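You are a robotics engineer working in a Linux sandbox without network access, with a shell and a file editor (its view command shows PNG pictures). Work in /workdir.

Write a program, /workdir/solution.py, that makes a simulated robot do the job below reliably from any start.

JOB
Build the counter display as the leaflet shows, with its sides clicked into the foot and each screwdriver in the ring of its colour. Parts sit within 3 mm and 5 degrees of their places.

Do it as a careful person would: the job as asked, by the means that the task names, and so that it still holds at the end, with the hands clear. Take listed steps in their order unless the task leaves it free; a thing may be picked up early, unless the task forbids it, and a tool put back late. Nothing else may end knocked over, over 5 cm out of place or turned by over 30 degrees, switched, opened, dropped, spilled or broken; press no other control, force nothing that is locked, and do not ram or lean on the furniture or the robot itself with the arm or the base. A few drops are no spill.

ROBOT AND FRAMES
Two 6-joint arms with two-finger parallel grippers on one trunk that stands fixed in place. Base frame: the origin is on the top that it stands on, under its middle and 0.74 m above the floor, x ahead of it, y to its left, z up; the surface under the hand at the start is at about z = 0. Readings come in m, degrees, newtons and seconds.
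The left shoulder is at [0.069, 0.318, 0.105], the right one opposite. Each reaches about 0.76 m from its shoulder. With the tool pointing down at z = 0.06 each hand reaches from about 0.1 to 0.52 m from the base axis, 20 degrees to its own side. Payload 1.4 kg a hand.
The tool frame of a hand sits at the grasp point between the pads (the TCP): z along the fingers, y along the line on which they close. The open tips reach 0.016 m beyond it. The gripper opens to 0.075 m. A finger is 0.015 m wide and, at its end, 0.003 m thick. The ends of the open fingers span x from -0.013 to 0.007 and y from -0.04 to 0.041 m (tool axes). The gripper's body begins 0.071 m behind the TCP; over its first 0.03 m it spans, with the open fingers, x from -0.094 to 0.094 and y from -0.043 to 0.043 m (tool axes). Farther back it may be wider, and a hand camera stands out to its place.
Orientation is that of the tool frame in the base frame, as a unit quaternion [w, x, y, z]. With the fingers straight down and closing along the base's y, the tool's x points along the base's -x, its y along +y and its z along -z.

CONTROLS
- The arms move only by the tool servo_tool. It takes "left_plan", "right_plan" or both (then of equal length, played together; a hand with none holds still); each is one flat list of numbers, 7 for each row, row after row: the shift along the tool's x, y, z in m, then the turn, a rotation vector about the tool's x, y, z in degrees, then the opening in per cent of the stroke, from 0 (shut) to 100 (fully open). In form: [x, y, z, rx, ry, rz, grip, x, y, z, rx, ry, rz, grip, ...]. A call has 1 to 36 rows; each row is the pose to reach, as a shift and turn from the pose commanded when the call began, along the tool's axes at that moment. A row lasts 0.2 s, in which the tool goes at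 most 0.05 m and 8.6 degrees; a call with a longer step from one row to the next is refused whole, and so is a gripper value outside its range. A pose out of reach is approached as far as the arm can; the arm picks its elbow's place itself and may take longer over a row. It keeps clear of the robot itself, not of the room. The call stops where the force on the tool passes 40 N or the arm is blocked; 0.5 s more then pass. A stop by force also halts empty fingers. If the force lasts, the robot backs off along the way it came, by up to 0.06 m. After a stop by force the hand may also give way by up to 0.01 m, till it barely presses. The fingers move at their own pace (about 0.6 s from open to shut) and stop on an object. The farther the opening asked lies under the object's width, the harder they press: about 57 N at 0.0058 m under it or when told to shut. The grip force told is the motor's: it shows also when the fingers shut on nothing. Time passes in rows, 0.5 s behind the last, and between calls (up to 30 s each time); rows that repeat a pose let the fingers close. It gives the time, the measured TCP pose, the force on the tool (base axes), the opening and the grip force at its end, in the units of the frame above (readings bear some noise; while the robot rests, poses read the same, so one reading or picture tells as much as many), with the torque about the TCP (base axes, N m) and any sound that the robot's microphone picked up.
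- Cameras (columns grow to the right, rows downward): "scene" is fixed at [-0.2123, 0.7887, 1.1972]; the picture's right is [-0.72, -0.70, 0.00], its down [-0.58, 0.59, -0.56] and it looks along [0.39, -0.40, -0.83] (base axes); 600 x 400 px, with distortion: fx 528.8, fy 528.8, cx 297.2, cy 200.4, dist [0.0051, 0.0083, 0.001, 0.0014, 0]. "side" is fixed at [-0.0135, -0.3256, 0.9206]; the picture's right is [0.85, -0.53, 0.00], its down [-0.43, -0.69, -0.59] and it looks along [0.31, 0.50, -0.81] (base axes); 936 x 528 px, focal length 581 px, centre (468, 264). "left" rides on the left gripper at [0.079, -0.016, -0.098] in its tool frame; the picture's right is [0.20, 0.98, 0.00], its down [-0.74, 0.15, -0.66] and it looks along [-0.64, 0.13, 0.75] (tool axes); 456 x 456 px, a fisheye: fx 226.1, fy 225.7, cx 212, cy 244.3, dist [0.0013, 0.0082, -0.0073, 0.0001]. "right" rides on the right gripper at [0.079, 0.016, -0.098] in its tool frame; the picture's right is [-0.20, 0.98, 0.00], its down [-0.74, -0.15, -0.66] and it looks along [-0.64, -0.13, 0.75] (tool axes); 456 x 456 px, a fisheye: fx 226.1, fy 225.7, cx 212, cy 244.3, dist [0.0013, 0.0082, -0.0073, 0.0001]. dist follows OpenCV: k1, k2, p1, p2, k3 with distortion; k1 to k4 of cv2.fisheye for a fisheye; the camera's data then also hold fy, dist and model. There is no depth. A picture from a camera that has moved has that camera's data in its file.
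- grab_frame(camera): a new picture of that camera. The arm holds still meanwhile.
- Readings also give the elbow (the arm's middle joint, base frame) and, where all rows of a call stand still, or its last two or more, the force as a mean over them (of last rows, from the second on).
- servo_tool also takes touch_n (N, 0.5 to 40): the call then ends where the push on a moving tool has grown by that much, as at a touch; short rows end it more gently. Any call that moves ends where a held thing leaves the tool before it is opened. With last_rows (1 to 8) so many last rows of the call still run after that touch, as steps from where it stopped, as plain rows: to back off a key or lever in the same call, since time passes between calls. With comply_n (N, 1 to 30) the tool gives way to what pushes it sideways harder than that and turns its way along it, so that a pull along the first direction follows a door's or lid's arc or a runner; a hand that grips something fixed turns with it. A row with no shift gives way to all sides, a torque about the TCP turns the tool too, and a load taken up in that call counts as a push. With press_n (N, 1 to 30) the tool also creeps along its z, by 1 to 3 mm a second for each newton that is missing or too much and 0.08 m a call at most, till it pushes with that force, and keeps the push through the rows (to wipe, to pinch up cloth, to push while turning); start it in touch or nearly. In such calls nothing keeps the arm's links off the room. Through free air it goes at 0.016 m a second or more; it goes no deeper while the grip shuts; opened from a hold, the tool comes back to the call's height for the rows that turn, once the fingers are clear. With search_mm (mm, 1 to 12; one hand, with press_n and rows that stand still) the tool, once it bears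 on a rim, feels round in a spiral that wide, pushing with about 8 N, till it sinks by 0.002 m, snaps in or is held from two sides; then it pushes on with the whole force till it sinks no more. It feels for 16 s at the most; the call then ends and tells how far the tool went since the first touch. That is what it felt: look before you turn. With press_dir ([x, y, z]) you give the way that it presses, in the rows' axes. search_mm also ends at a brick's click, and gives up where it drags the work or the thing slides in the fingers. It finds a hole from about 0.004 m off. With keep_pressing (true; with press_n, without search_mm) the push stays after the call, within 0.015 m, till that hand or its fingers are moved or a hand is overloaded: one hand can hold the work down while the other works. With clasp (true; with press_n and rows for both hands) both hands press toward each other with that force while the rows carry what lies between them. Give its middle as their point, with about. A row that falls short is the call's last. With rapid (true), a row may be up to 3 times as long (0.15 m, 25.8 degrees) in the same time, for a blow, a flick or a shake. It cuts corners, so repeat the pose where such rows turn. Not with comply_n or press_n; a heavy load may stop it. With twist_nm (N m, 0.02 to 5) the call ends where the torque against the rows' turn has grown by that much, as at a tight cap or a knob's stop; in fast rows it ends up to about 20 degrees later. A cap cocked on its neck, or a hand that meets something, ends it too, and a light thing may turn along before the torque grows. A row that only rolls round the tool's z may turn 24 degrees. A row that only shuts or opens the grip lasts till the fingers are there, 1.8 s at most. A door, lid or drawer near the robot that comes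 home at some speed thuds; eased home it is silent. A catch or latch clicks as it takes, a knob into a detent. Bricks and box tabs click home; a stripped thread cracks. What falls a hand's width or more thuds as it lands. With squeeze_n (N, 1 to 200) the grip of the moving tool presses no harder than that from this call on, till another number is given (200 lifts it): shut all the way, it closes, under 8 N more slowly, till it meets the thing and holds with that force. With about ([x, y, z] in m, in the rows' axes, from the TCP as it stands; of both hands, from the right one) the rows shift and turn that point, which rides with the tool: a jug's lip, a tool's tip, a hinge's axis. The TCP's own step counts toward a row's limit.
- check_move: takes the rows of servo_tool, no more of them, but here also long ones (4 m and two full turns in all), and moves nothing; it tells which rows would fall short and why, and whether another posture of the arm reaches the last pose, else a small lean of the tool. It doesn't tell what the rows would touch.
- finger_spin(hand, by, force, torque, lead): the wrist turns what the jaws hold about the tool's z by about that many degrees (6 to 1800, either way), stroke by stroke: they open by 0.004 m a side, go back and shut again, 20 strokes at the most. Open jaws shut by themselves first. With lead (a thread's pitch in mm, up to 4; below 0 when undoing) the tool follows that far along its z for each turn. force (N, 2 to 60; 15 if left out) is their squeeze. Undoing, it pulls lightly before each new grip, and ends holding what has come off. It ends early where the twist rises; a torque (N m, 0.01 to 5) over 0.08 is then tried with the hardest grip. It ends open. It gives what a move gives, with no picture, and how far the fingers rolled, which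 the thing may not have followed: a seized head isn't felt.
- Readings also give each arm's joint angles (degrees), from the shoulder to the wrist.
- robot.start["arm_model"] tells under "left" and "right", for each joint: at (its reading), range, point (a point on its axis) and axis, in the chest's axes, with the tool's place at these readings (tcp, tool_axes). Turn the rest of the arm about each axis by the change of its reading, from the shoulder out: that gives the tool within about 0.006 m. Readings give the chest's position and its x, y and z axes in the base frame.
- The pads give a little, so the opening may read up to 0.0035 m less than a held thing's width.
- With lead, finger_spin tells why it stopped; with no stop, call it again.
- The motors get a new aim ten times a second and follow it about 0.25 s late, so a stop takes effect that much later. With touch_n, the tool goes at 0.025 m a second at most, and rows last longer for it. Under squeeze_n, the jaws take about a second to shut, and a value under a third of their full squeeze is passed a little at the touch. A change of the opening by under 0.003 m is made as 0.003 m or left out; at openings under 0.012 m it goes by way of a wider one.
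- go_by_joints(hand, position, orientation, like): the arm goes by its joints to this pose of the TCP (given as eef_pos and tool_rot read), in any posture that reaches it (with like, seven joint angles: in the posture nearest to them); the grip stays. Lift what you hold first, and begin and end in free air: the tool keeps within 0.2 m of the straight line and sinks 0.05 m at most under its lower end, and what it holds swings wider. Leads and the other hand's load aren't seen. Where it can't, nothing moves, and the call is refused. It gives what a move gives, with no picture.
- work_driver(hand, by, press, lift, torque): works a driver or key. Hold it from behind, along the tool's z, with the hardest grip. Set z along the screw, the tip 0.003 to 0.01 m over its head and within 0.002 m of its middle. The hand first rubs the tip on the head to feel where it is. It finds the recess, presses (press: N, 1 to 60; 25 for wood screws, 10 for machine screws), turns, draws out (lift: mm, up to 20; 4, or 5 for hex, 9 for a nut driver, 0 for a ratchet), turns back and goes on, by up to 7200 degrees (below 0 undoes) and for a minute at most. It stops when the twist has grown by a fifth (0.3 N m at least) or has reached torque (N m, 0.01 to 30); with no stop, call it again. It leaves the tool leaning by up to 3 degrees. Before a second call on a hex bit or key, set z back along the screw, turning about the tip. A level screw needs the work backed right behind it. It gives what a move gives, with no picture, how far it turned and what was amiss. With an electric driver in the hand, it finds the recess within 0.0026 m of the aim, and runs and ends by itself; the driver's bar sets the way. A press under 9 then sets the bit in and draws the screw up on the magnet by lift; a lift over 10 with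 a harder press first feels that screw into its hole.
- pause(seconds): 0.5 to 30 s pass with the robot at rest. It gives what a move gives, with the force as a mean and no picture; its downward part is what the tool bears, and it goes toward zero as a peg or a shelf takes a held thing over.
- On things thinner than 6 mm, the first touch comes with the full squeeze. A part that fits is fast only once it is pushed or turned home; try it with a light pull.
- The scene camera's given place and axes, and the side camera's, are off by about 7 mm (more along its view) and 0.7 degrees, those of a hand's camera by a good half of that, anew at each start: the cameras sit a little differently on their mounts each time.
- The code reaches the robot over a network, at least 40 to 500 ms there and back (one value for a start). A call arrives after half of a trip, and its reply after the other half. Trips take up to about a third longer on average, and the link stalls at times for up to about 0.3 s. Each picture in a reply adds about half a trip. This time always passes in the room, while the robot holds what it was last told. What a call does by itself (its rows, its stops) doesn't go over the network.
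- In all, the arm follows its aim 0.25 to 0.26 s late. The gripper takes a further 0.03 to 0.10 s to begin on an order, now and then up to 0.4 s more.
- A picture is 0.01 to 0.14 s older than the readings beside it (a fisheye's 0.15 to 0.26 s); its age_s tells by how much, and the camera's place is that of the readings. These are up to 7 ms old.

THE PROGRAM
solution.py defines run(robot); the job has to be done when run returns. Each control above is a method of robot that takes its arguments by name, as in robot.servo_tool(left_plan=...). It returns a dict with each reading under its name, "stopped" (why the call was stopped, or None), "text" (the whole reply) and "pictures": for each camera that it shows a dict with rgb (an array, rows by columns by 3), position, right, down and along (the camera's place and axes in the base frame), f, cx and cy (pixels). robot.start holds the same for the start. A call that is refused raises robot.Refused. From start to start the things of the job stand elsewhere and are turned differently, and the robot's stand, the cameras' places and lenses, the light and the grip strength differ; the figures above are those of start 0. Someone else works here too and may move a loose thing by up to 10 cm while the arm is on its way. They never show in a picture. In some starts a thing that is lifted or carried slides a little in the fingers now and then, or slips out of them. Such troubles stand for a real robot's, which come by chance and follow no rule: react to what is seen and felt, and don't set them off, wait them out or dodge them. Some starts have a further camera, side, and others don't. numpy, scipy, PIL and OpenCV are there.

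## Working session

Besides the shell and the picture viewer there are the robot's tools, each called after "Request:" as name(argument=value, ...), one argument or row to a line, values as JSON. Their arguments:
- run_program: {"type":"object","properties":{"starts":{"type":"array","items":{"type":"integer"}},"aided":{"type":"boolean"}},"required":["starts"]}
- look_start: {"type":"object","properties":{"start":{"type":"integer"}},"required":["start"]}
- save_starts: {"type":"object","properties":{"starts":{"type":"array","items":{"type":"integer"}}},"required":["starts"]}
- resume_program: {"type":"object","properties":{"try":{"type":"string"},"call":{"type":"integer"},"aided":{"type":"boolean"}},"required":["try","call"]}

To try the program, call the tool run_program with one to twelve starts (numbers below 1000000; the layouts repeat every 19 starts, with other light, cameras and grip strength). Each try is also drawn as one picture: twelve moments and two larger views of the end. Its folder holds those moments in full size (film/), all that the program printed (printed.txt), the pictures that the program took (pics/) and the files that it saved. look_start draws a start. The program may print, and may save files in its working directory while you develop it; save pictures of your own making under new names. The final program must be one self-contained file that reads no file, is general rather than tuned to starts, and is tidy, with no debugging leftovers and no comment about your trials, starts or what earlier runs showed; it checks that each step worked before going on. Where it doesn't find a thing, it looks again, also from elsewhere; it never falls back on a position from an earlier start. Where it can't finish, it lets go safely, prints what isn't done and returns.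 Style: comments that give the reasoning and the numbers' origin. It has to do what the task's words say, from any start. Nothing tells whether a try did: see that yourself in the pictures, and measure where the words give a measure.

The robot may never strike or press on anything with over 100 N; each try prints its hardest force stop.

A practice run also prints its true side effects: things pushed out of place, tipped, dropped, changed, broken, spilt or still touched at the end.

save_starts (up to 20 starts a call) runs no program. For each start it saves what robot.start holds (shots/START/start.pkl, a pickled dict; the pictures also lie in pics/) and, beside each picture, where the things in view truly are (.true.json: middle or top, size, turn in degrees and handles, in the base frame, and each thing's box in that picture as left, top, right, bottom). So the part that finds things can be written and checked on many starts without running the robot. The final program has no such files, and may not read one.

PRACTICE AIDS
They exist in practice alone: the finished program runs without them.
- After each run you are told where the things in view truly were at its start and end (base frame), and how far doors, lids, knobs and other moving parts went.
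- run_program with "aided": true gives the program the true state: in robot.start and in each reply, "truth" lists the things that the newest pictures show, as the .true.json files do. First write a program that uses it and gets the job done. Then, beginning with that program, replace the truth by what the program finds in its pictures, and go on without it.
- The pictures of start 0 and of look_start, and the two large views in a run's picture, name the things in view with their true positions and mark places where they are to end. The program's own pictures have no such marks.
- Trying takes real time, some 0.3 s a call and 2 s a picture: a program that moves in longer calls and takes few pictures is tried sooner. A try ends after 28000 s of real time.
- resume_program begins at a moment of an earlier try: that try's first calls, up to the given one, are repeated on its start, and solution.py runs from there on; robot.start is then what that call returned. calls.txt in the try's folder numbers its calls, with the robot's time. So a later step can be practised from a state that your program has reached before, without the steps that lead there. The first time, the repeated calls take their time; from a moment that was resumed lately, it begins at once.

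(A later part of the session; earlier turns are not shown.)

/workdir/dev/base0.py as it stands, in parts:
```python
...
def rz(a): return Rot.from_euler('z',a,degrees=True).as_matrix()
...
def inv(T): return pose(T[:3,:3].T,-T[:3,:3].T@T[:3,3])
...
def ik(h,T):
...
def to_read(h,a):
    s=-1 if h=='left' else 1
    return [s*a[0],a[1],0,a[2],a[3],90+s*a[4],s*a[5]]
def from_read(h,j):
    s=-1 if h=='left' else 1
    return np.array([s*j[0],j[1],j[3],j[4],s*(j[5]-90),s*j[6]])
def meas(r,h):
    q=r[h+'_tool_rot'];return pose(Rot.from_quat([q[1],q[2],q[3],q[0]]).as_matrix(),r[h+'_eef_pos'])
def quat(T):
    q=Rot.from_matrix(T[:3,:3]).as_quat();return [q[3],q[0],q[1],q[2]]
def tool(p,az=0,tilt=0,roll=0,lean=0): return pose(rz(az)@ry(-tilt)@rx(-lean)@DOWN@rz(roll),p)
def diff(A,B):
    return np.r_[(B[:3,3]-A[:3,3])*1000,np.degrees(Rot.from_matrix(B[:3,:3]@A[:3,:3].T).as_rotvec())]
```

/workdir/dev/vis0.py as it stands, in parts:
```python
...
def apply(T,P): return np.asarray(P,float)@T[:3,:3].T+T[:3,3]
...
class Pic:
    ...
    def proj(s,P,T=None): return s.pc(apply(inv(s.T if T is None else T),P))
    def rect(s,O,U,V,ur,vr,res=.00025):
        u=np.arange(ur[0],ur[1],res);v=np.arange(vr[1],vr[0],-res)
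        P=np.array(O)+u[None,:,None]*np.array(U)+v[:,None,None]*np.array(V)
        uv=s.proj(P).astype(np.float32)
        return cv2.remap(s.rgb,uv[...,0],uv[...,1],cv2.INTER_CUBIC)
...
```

View /workdir/v/a.png

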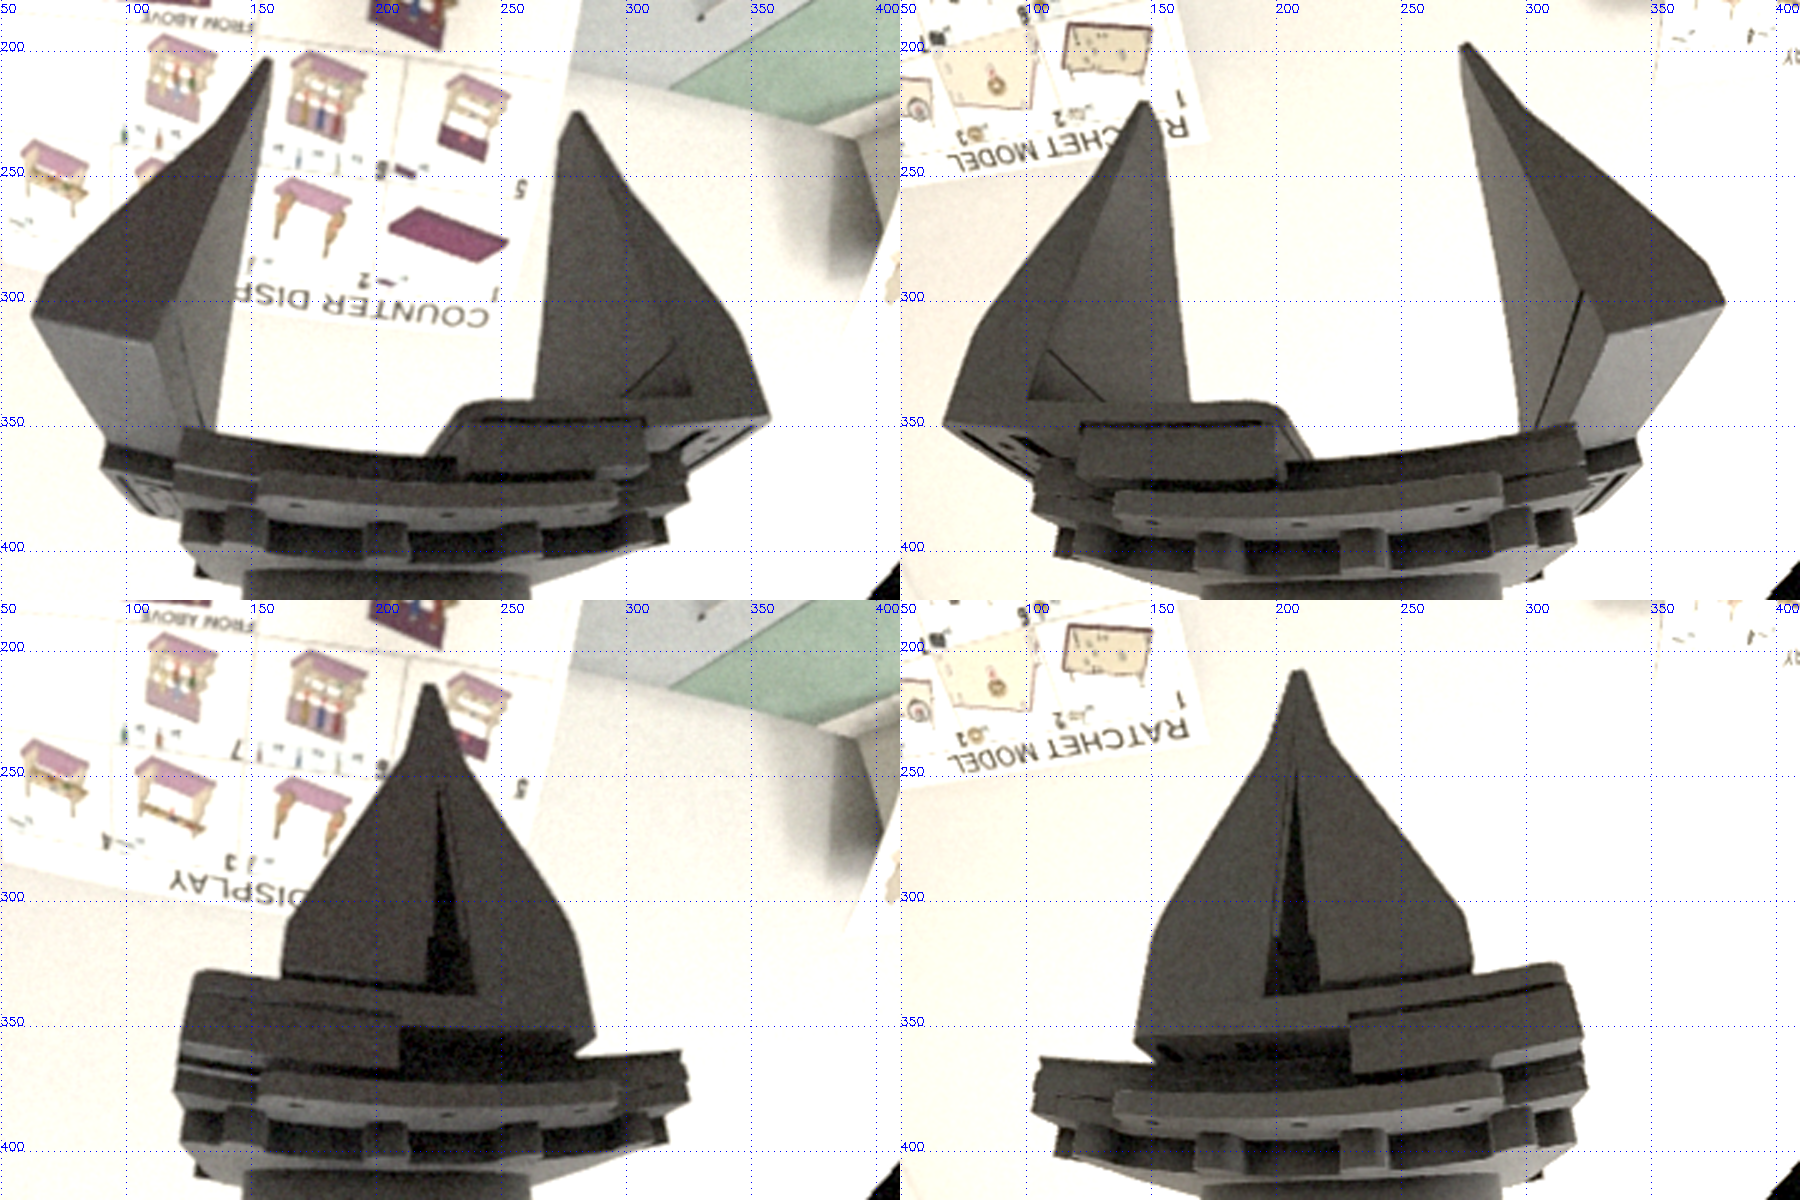

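```bash
cd /workdir; cat > dev/e3.py <<'EOF'
def run(robot):
    log=[]
    def go(h,T):
        a,ok=ik(h,T)
        if not ok: print('noik',h,a);return
        try: r=robot.go_by_joints(hand=h,position=list(T[:3,3]),orientation=quat(T),like=to_read(h,a))
        except robot.Refused as e: print('refused',e); return
        if r['stopped']: print(r['stopped'])
    def shot():
        r=robot.pause(seconds=.5);log.append((r,robot.grab_frame(camera='right'),robot.grab_frame(camera='scene'),robot.grab_frame(camera='side')))
    go('left',tool([.42,.3,.3],0,70));go('right',tool([.4,-.3,.3],0,70))
    go('left',tool([.46,.12,.40],0,90))
    go('right',tool([.38,-.06,.47],80,95));shot()
    go('left',tool([.46,.12,.40],0,90,90));shot()
    go('left',tool([.46,.12,.40],0,90,-90));shot()
    go('left',tool([.42,.05,.38],-80,90,0));shot()
    robot.servo_tool(left_plan=[0,0,0,0,0,0,0]*4)
    go('left',tool([.46,.12,.40],0,90,90));shot()
    go('left',tool([.46,.12,.40],0,90,0));shot()
    pickle.dump(log,open('log.pkl','wb'))
EOF
cat dev/base0.py dev/e3.py > solution.py
```

```text
(no output)
```

Request:
run_program(
  starts=[14],
)

```text
start 14: the program ran to its end; ended at 22 s after 34 calls; force stops 0; side effects: none; picture: runs/005_start14/film.png
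truly, at the start (base frame, m): display foot middle [0.351, 0.12, 0.013], turned -92.0 degrees; display sign middle [0.309, -0.253, 0.06], turned 3.0 degrees; green stubby screwdriver middle [0.208, 0.296, 0.013], turned -17.0 degrees; orange stubby screwdriver middle [0.132, 0.444, 0.013], turned 3.0 degrees; two-hole rail middle [0.208, 0.092, 0.007], turned -76.0 degrees; red screwdriver middle [0.382, 0.372, 0.013], turned 93.0 degrees; blue screwdriver middle [0.375, 0.449, 0.013], turned 100.0 degrees; yellow screwdriver middle [0.382, 0.321, 0.013], turned 91.0 degrees; three-hole rail middle [0.465, 0.115, 0.007], turned -90.0 degrees; stepped display side middle [0.261, -0.116, 0.101], turned -87.0 degrees; stepped display side middle [0.265, -0.186, 0.101], turned -87.0 degrees; yellow selector cam middle [0.265, -0.323, 0.029], turned -20.0 degrees; clear model cover middle [0.425, -0.42, 0.012], turned -90.0 degrees; slotted panel rest middle [0.305, -0.183, 0.013], turned -87.0 degrees; toothed ratchet wheel middle [0.275, -0.41, 0.025], turned -90.0 degrees; display leaflet middle [0.603, 0.138, 0.133], turned -89.0 degrees
truly, at the end (base frame, m): display foot middle [0.351, 0.12, 0.013], turned -92.0 degrees; display sign middle [0.309, -0.253, 0.06], turned 3.0 degrees; green stubby screwdriver middle [0.208, 0.296, 0.013], turned -17.0 degrees; orange stubby screwdriver middle [0.132, 0.444, 0.013], turned 3.0 degrees; two-hole rail middle [0.208, 0.092, 0.007], turned -76.0 degrees; red screwdriver middle [0.382, 0.372, 0.013], turned 93.0 degrees; blue screwdriver middle [0.375, 0.449, 0.013], turned 100.0 degrees; yellow screwdriver middle [0.382, 0.321, 0.013], turned 91.0 degrees; three-hole rail middle [0.465, 0.115, 0.007], turned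 -90.0 degrees; stepped display side middle [0.261, -0.116, 0.101], turned -87.0 degrees; display leaflet middle [0.603, 0.138, 0.133], turned -89.0 degrees
```

```bash
cd /workdir; cat runs/005_start14/printed.txt; cat > dev/m5.py <<'EOF'
from vis0 import *
log=pickle.load(open('runs/005_start14/log.pkl','rb'))
def grid(im,x0,y1,k=2500):
    im=im.copy()
    for i in range(im.shape[1]):
        if round(x0*k+i)%50==0: im[::4,i]=(0,0,255) if round(x0*k+i) else (255,0,0)
    for j in range(im.shape[0]):
        if round(y1*k-j)%50==0: im[j,::4]=(0,0,255) if round(y1*k-j) else (255,0,0)
    return im
o=[]
for k,(r,g,_,_) in enumerate(log):
    p=Pic(g['pictures']['right']);M=meas(r,'left');p.rgb=(255*np.clip(p.rgb/150.,0,1)**.7).astype('uint8')
    c=apply(inv(M),p.T[:3,3]);print(k,c)
    ax=np.argmax(np.abs(c-[-.03,0,-.08]))
    if ax==1: im=grid(p.rect(M[:3,3],M[:3,0],M[:3,2],(-.14,.12),(-.28,.04),.0004),-.14,.04)
    elif ax==0: im=grid(p.rect(apply(M,[-.02,0,0]),M[:3,1],M[:3,2],(-.14,.12),(-.28,.04),.0004),-.14,.04)
    else: im=grid(p.rect(apply(M,[0,0,-.07]),M[:3,0],M[:3,1],(-.14,.12),(-.16,.16),.0004),-.14,.16)
    o.append(im[:800,:650])
cv2.imwrite('v/a.png',cv2.resize(np.vstack([np.hstack(o[:3]),np.hstack(o[3:])])[:,:,::-1],None,fx=.8,fy=.8,interpolation=cv2.INTER_AREA))
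EOF
python3 dev/m5.py
```

```text
0 [ 0.0127 -0.2675 -0.1113]
1 [-0.2683 -0.0186 -0.114 ]
2 [ 0.2652  0.0171 -0.1159]
3 [-0.0031 -0.1059  0.1814]
4 [-0.2667 -0.0133 -0.1154]
5 [ 0.0119 -0.2655 -0.1165]
```

View /workdir/v/a.png

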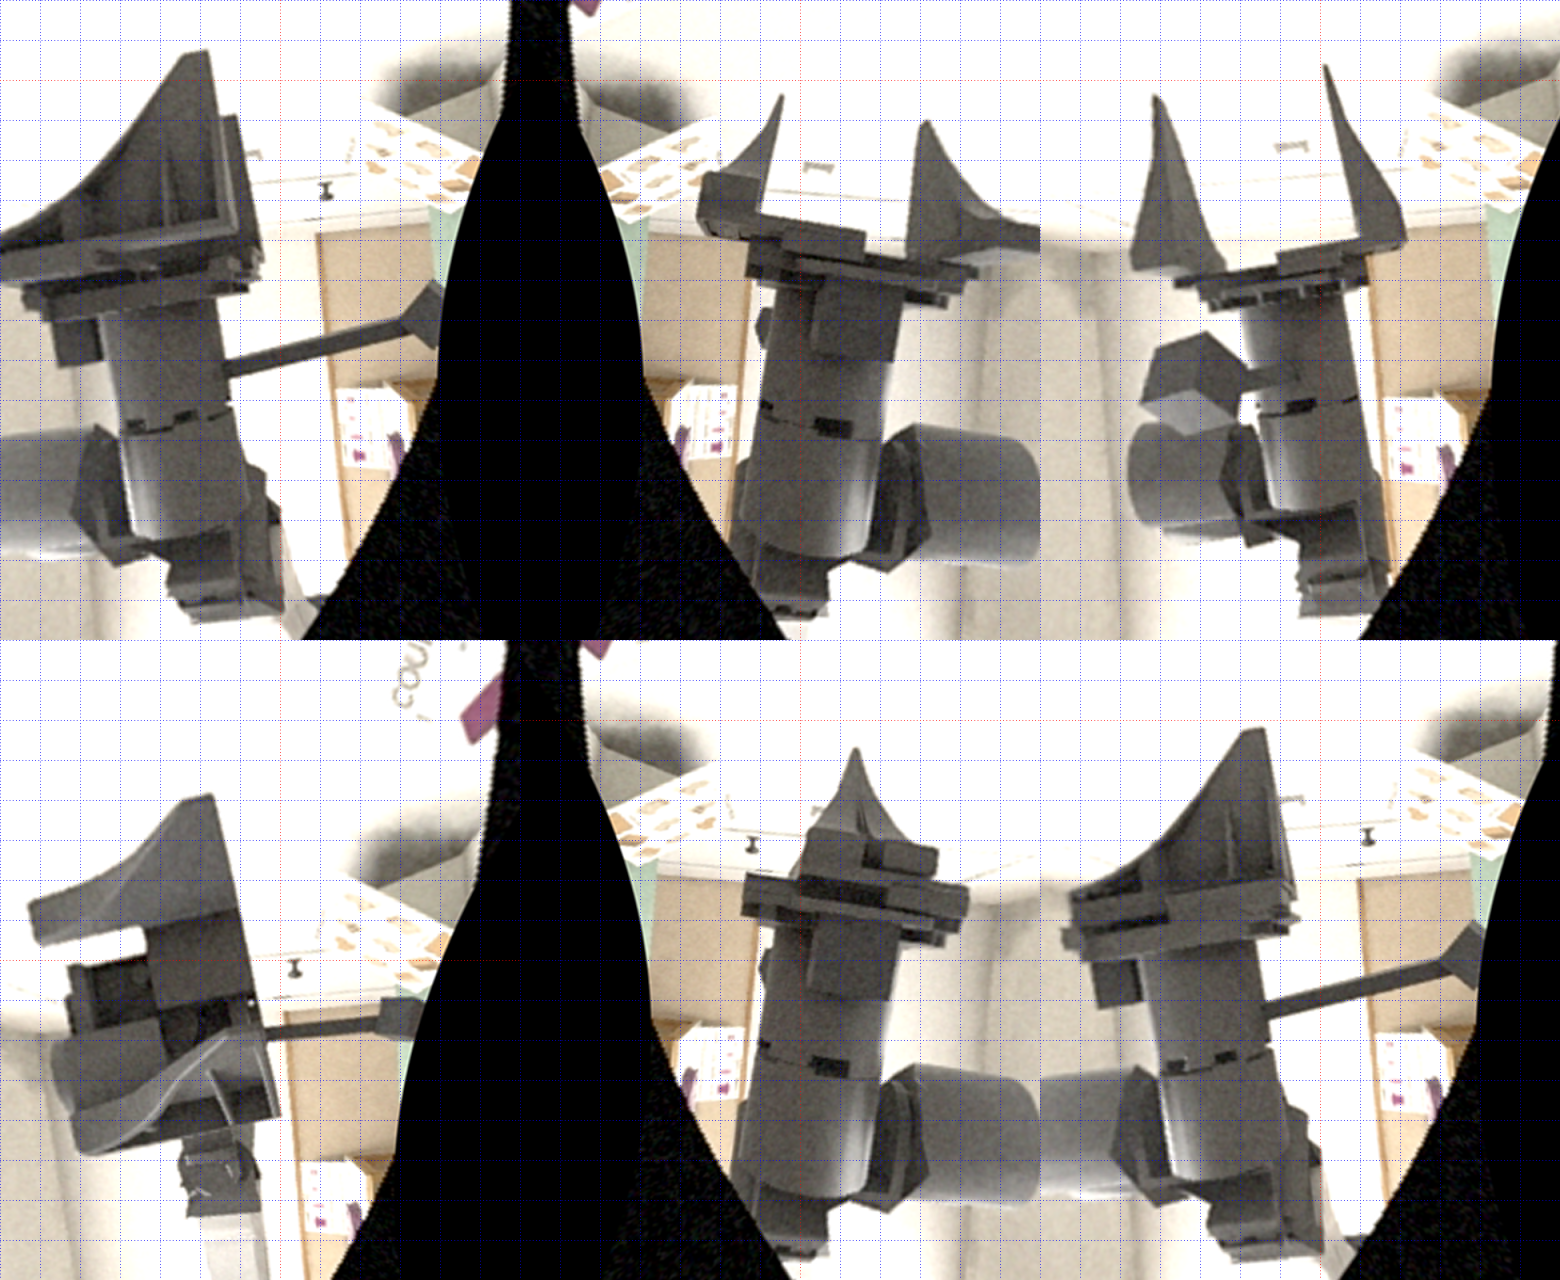

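```bash
cd /workdir; cat > dev/m6.py <<'EOF'
from vis0 import *
import json,glob
def grid(im,x0,y1,k=4000):
    im=im.copy()
    for i in range(im.shape[1]):
        if round(x0*k+i)%40==0: im[::4,i]=(0,255,255) if round(x0*k+i)%200 else (255,0,0)
    for j in range(im.shape[0]):
        if round(y1*k-j)%40==0: im[j,::4]=(0,255,255) if round(y1*k-j)%200 else (255,0,0)
    return im
pics=pickle.load(open('v/pics.pkl','rb'))
o=[]
for k,c,a in ((11,(.405,.468),5),(11,(.376,.531),-1)):
    R=rz(a);o.append(grid(pics[k].rect([*c,.0125],R[:,0],R[:,1],(-.11,.11),(-.02,.02)),-.11,.02))
log=pickle.load(open('runs/004_start0/log.pkl','rb'))[0];cal=pickle.load(open('v/cal0.pkl','rb'))
best=[]
for k in (0,1,2,5,6,9,11,12,16,17,18,20,21,22,23,24):
    p=Pic(log[k][1]['pictures']['left']);p.T=cal[k][4]
    for c,a in (((.22,.363),-91),((.157,.452),-83)):
        uv=p.proj([*c,.0125]);d=np.linalg.norm(p.T[:3,3]-[*c,0])
        if np.linalg.norm(uv-228)<200 and uv[1]<250: best.append((d,k,c,a,p))
best.sort(key=lambda x:x[0])
for d,k,c,a,p in best[:2]:
    print(d,k,c);R=rz(a);o.append(grid(p.rect([*c,.0125],R[:,0],R[:,1],(-.11,.11),(-.02,.02)),-.11,.02))
A=np.vstack(o)
al=np.radians(26.8)
B=pics[10].rect([.616-.0965,.215,0],-rz(1)[:,1],rz(1)@[np.sin(al),0,np.cos(al)],(-.22,.22),(-.02,.30),.0005)
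B=grid(B,-.22,.3,2000)
h=max(len(A),len(B));pad=lambda X:np.vstack([X,np.zeros((h-len(X),)+X.shape[1:],'uint8')])
cv2.imwrite('v/a.png',np.hstack([pad(A),pad(B)])[:,:,::-1])
for s in range(19):
  seen={}
  for f in glob.glob(f'shots/{s}/pics/*.true.json'):
    for t in json.load(open(f))['things']:
        if ('side' in t['name'] or 'sign' in t['name']) and t['tilt']: seen[t['name']]=(t['centre'],t['tilt'],t['foot_top_z'])
        if t['name']=='display leaflet': seen['l']=t['centre'][:2],t['yaw']
  if seen: print(s,seen)
EOF
python3 dev/m6.py
```

```text
0.2755949820977489 24 (0.22, 0.363)
0.2791182705236008 9 (0.22, 0.363)
1 {'l': ([0.612, 0.378], -90.0)}
2 {'l': ([0.609, 0.362], -89.0)}
6 {'l': ([0.624, 0.365], -90.0)}
8 {'l': ([0.611, 0.328], -92.0)}
11 {'stepped display side': ([0.327, -0.236, 0.101], 5, [0.006, 0.195])}
12 {'l': ([0.616, 0.215], -89.0)}
14 {'l': ([0.603, 0.138], -89.0)}
16 {'l': ([0.624, 0.365], -90.0)}
17 {'l': ([0.61, 0.158], -91.0)}
```

View /workdir/v/a.png

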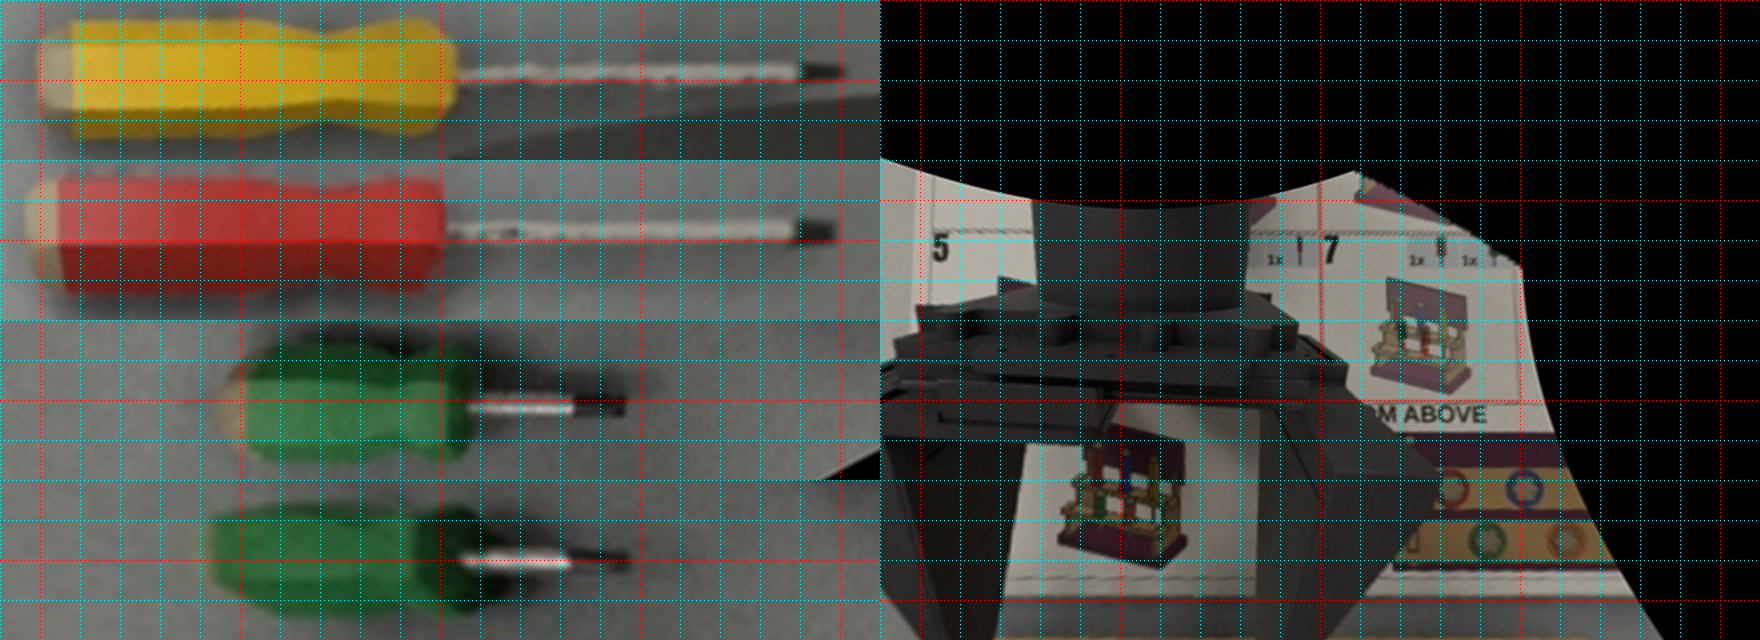

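```bash
cd /workdir; cat > dev/m7.py <<'EOF'
from vis0 import *
for s in range(0,19,2):
    d=pickle.load(open(f'shots/{s}/start.pkl','rb'))
    h='left';p=Pic(d['pictures'][h]);E=inv(meas(d,h))@p.T0
    print(s,E[:3,3],E[:3,2],[p.p[k] for k in ('f','fy','cx','cy')],p.p['dist'],p.rgb.shape,d['chest position'],d['arm_model'][h]['point'][0], d['pictures']['scene'].get('model'),d['pictures']['side'].get('model'))
EOF
python3 dev/m7.py
```

```text
0 [ 0.0781 -0.0162 -0.0971] [-0.6442  0.1324  0.7533] [226.1, 225.7, 212.0, 244.3] [ 0.0013  0.0082 -0.0073  0.0001] (456, 456, 3) [-0.0, -0.0, 0.1051] [0.06, 0.3, -0.0409] radial None
2 [ 0.0782 -0.0165 -0.0976] [-0.6425  0.1322  0.7548] [226.1, 225.7, 212.0, 244.3] [ 0.0013  0.0082 -0.0073  0.0001] (456, 456, 3) [0.0001, 0.0, 0.1051] [0.06, 0.3, -0.0409] radial None
4 [ 0.078  -0.0162 -0.0974] [-0.6416  0.1337  0.7553] [226.1, 225.7, 212.0, 244.3] [ 0.0013  0.0082 -0.0073  0.0001] (456, 456, 3) [-0.0, 0.0, 0.1049] [0.06, 0.3, -0.0409] radial None
6 [ 0.0778 -0.0168 -0.0977] [-0.6424  0.1328  0.7548] [226.1, 225.7, 212.0, 244.3] [ 0.0013  0.0082 -0.0073  0.0001] (456, 456, 3) [0.0001, 0.0, 0.105] [0.06, 0.3, -0.0409] radial None
8 [ 0.0779 -0.0157 -0.0972] [-0.6433  0.1328  0.754 ] [226.1, 225.7, 212.0, 244.3] [ 0.0013  0.0082 -0.0073  0.0001] (456, 456, 3) [-0.0, 0.0001, 0.1049] [0.06, 0.3, -0.0409] radial None
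10 [ 0.0793 -0.0173 -0.0973] [-0.6454  0.1328  0.7522] [226.1, 225.7, 212.0, 244.3] [ 0.0013  0.0082 -0.0073  0.0001] (456, 456, 3) [-0.0001, 0.0, 0.105] [0.06, 0.3, -0.0409] radial None
12 [ 0.0796 -0.0157 -0.0973] [-0.6418  0.1334  0.7552] [226.1, 225.7, 212.0, 244.3] [ 0.0013  0.0082 -0.0073  0.0001] (456, 456, 3) [-0.0001, -0.0001, 0.105] [0.06, 0.3, -0.0409] radial None
14 [ 0.0778 -0.0158 -0.0974] [-0.6426  0.134   0.7544] [226.1, 225.7, 212.0, 244.3] [ 0.0013  0.0082 -0.0073  0.0001] (456, 456, 3) [0.0001, 0.0001, 0.105] [0.06, 0.3, -0.0409] radial None
16 [ 0.0792 -0.0162 -0.0972] [-0.6435  0.1331  0.7538] [226.1, 225.7, 212.0, 244.3] [ 0.0013  0.0082 -0.0073  0.0001] (456, 456, 3) [-0.0, -0.0001, 0.1049] [0.06, 0.3, -0.0409] radial None
18 [ 0.0778 -0.0172 -0.0974] [-0.6421  0.134   0.7548] [226.1, 225.7, 212.0, 244.3] [ 0.0013  0.0082 -0.0073  0.0001] (456, 456, 3) [-0.0001, -0.0001, 0.105] [0.06, 0.3, -0.0409] radial None
```

Request:
save_starts(
  starts=[19,20,21,22,23,24,25,26,27,28,29,30,31,32,33,34,35,36,37],
)

```text
shots/19: start.pkl, pics/000_scene.true.json, pics/000_right.true.json, pics/000_left.true.json, pics/000_side.true.json
shots/20: start.pkl, pics/000_scene.true.json, pics/000_right.true.json, pics/000_left.true.json, pics/000_side.true.json
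shots/21: start.pkl, pics/000_scene.true.json, pics/000_right.true.json, pics/000_left.true.json, pics/000_side.true.json
shots/22: start.pkl, pics/000_scene.true.json, pics/000_right.true.json, pics/000_left.true.json, pics/000_side.true.json
shots/23: start.pkl, pics/000_scene.true.json, pics/000_right.true.json, pics/000_left.true.json, pics/000_side.true.json
shots/24: start.pkl, pics/000_scene.true.json, pics/000_right.true.json, pics/000_left.true.json, pics/000_side.true.json
shots/25: start.pkl, pics/000_scene.true.json, pics/000_right.true.json, pics/000_left.true.json, pics/000_side.true.json
shots/26: start.pkl, pics/000_scene.true.json, pics/000_right.true.json, pics/000_left.true.json, pics/000_side.true.json
shots/27: start.pkl, pics/000_scene.true.json, pics/000_right.true.json, pics/000_left.true.json, pics/000_side.true.json
shots/28: start.pkl, pics/000_scene.true.json, pics/000_right.true.json, pics/000_left.true.json, pics/000_side.true.json
shots/29: start.pkl, pics/000_scene.true.json, pics/000_right.true.json, pics/000_left.true.json, pics/000_side.true.json
shots/30: start.pkl, pics/000_scene.true.json, pics/000_right.true.json, pics/000_left.true.json, pics/000_side.true.json
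shots/31: start.pkl, pics/000_scene.true.json, pics/000_right.true.json, pics/000_left.true.json, pics/000_side.true.json
shots/32: start.pkl, pics/000_scene.true.json, pics/000_right.true.json, pics/000_left.true.json, pics/000_side.true.json
shots/33: start.pkl, pics/000_scene.true.json, pics/000_right.true.json, pics/000_left.true.json, pics/000_side.true.json
shots/34: start.pkl, pics/000_scene.true.json, pics/000_right.true.json, pics/000_left.true.json, pics/000_side.true.json
shots/35: start.pkl, pics/000_scene.true.json, pics/000_right.true.json, pics/000_left.true.json, pics/000_side.true.json
shots/36: start.pkl, pics/000_scene.true.json, pics/000_right.true.json, pics/000_left.true.json, pics/000_side.true.json
shots/37: start.pkl, pics/000_scene.true.json, pics/000_right.true.json, pics/000_left.true.json, pics/000_side.true.json
```

```bash
cd /workdir; cat > dev/m8.py <<'EOF'
from vis0 import *
log,fr,fing=pickle.load(open('runs/004_start0/log.pkl','rb'))
for h in ('left','right'):
    E=[inv(meas(r,h))@Pic(g['pictures'][h]).T0 for r,g in log if h in g['pictures']]
    d=np.array([diff(E[0],e) for e in E]);print(h,d.std(0));print(np.mean(E,0))
    E=[]
    for s in range(38):
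        st=pickle.load(open(f'shots/{s}/start.pkl','rb'));E.append(inv(meas(st,h))@Pic(st['pictures'][h]).T0)
    print(np.mean(E,0)[:3],np.array([diff(E[0],e) for e in E]).std(0))
q=np.array([from_read('left',r['left_joint angles'])-ik('left',meas(r,'left'))[0] for C,r in fr]);print(q.mean(0),q.std(0))
print(np.array([r['right_eef_pos'] for C,r in fr]).std(0)*1000,np.array([r['right_joint angles'] for C,r in fr]).std(0))
EOF
python3 dev/m8.py
```

```text
left [0.4996 0.37   0.2752 0.043  0.0606 0.0429]
[[ 0.2028 -0.7384 -0.6432  0.0785]
 [ 0.9792  0.1533  0.1328 -0.0158]
 [ 0.0005 -0.6567  0.7541 -0.0975]
 [ 0.      0.      0.      1.    ]]
[[ 0.2028 -0.7386 -0.643   0.0785]
 [ 0.9792  0.1529  0.1331 -0.0163]
 [ 0.     -0.6566  0.7542 -0.0973]] [0.7289 0.6241 0.1666 0.0542 0.0744 0.0495]
right [0.5278 0.3975 0.2513 0.0772 0.0302 0.0504]
[[-0.2029 -0.739  -0.6424  0.0784]
 [ 0.9792 -0.153  -0.1332  0.0168]
 [ 0.0001 -0.656   0.7547 -0.0986]
 [ 0.      0.      0.      1.    ]]
[[-0.203  -0.7386 -0.6428  0.0787]
 [ 0.9792 -0.1529 -0.1336  0.0163]
 [ 0.0004 -0.6566  0.7543 -0.0984]] [0.8248 0.7036 0.1998 0.0602 0.0772 0.0559]
[ 0.004  -0.0029 -0.0126  0.0131 -0.0022 -0.003 ] [0.0537 0.0503 0.0604 0.062  0.068  0.0573]
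[0.0489 0.1103 0.0489] [0.0482 0.0499 0.     0.     0.     0.     0.    ]
```

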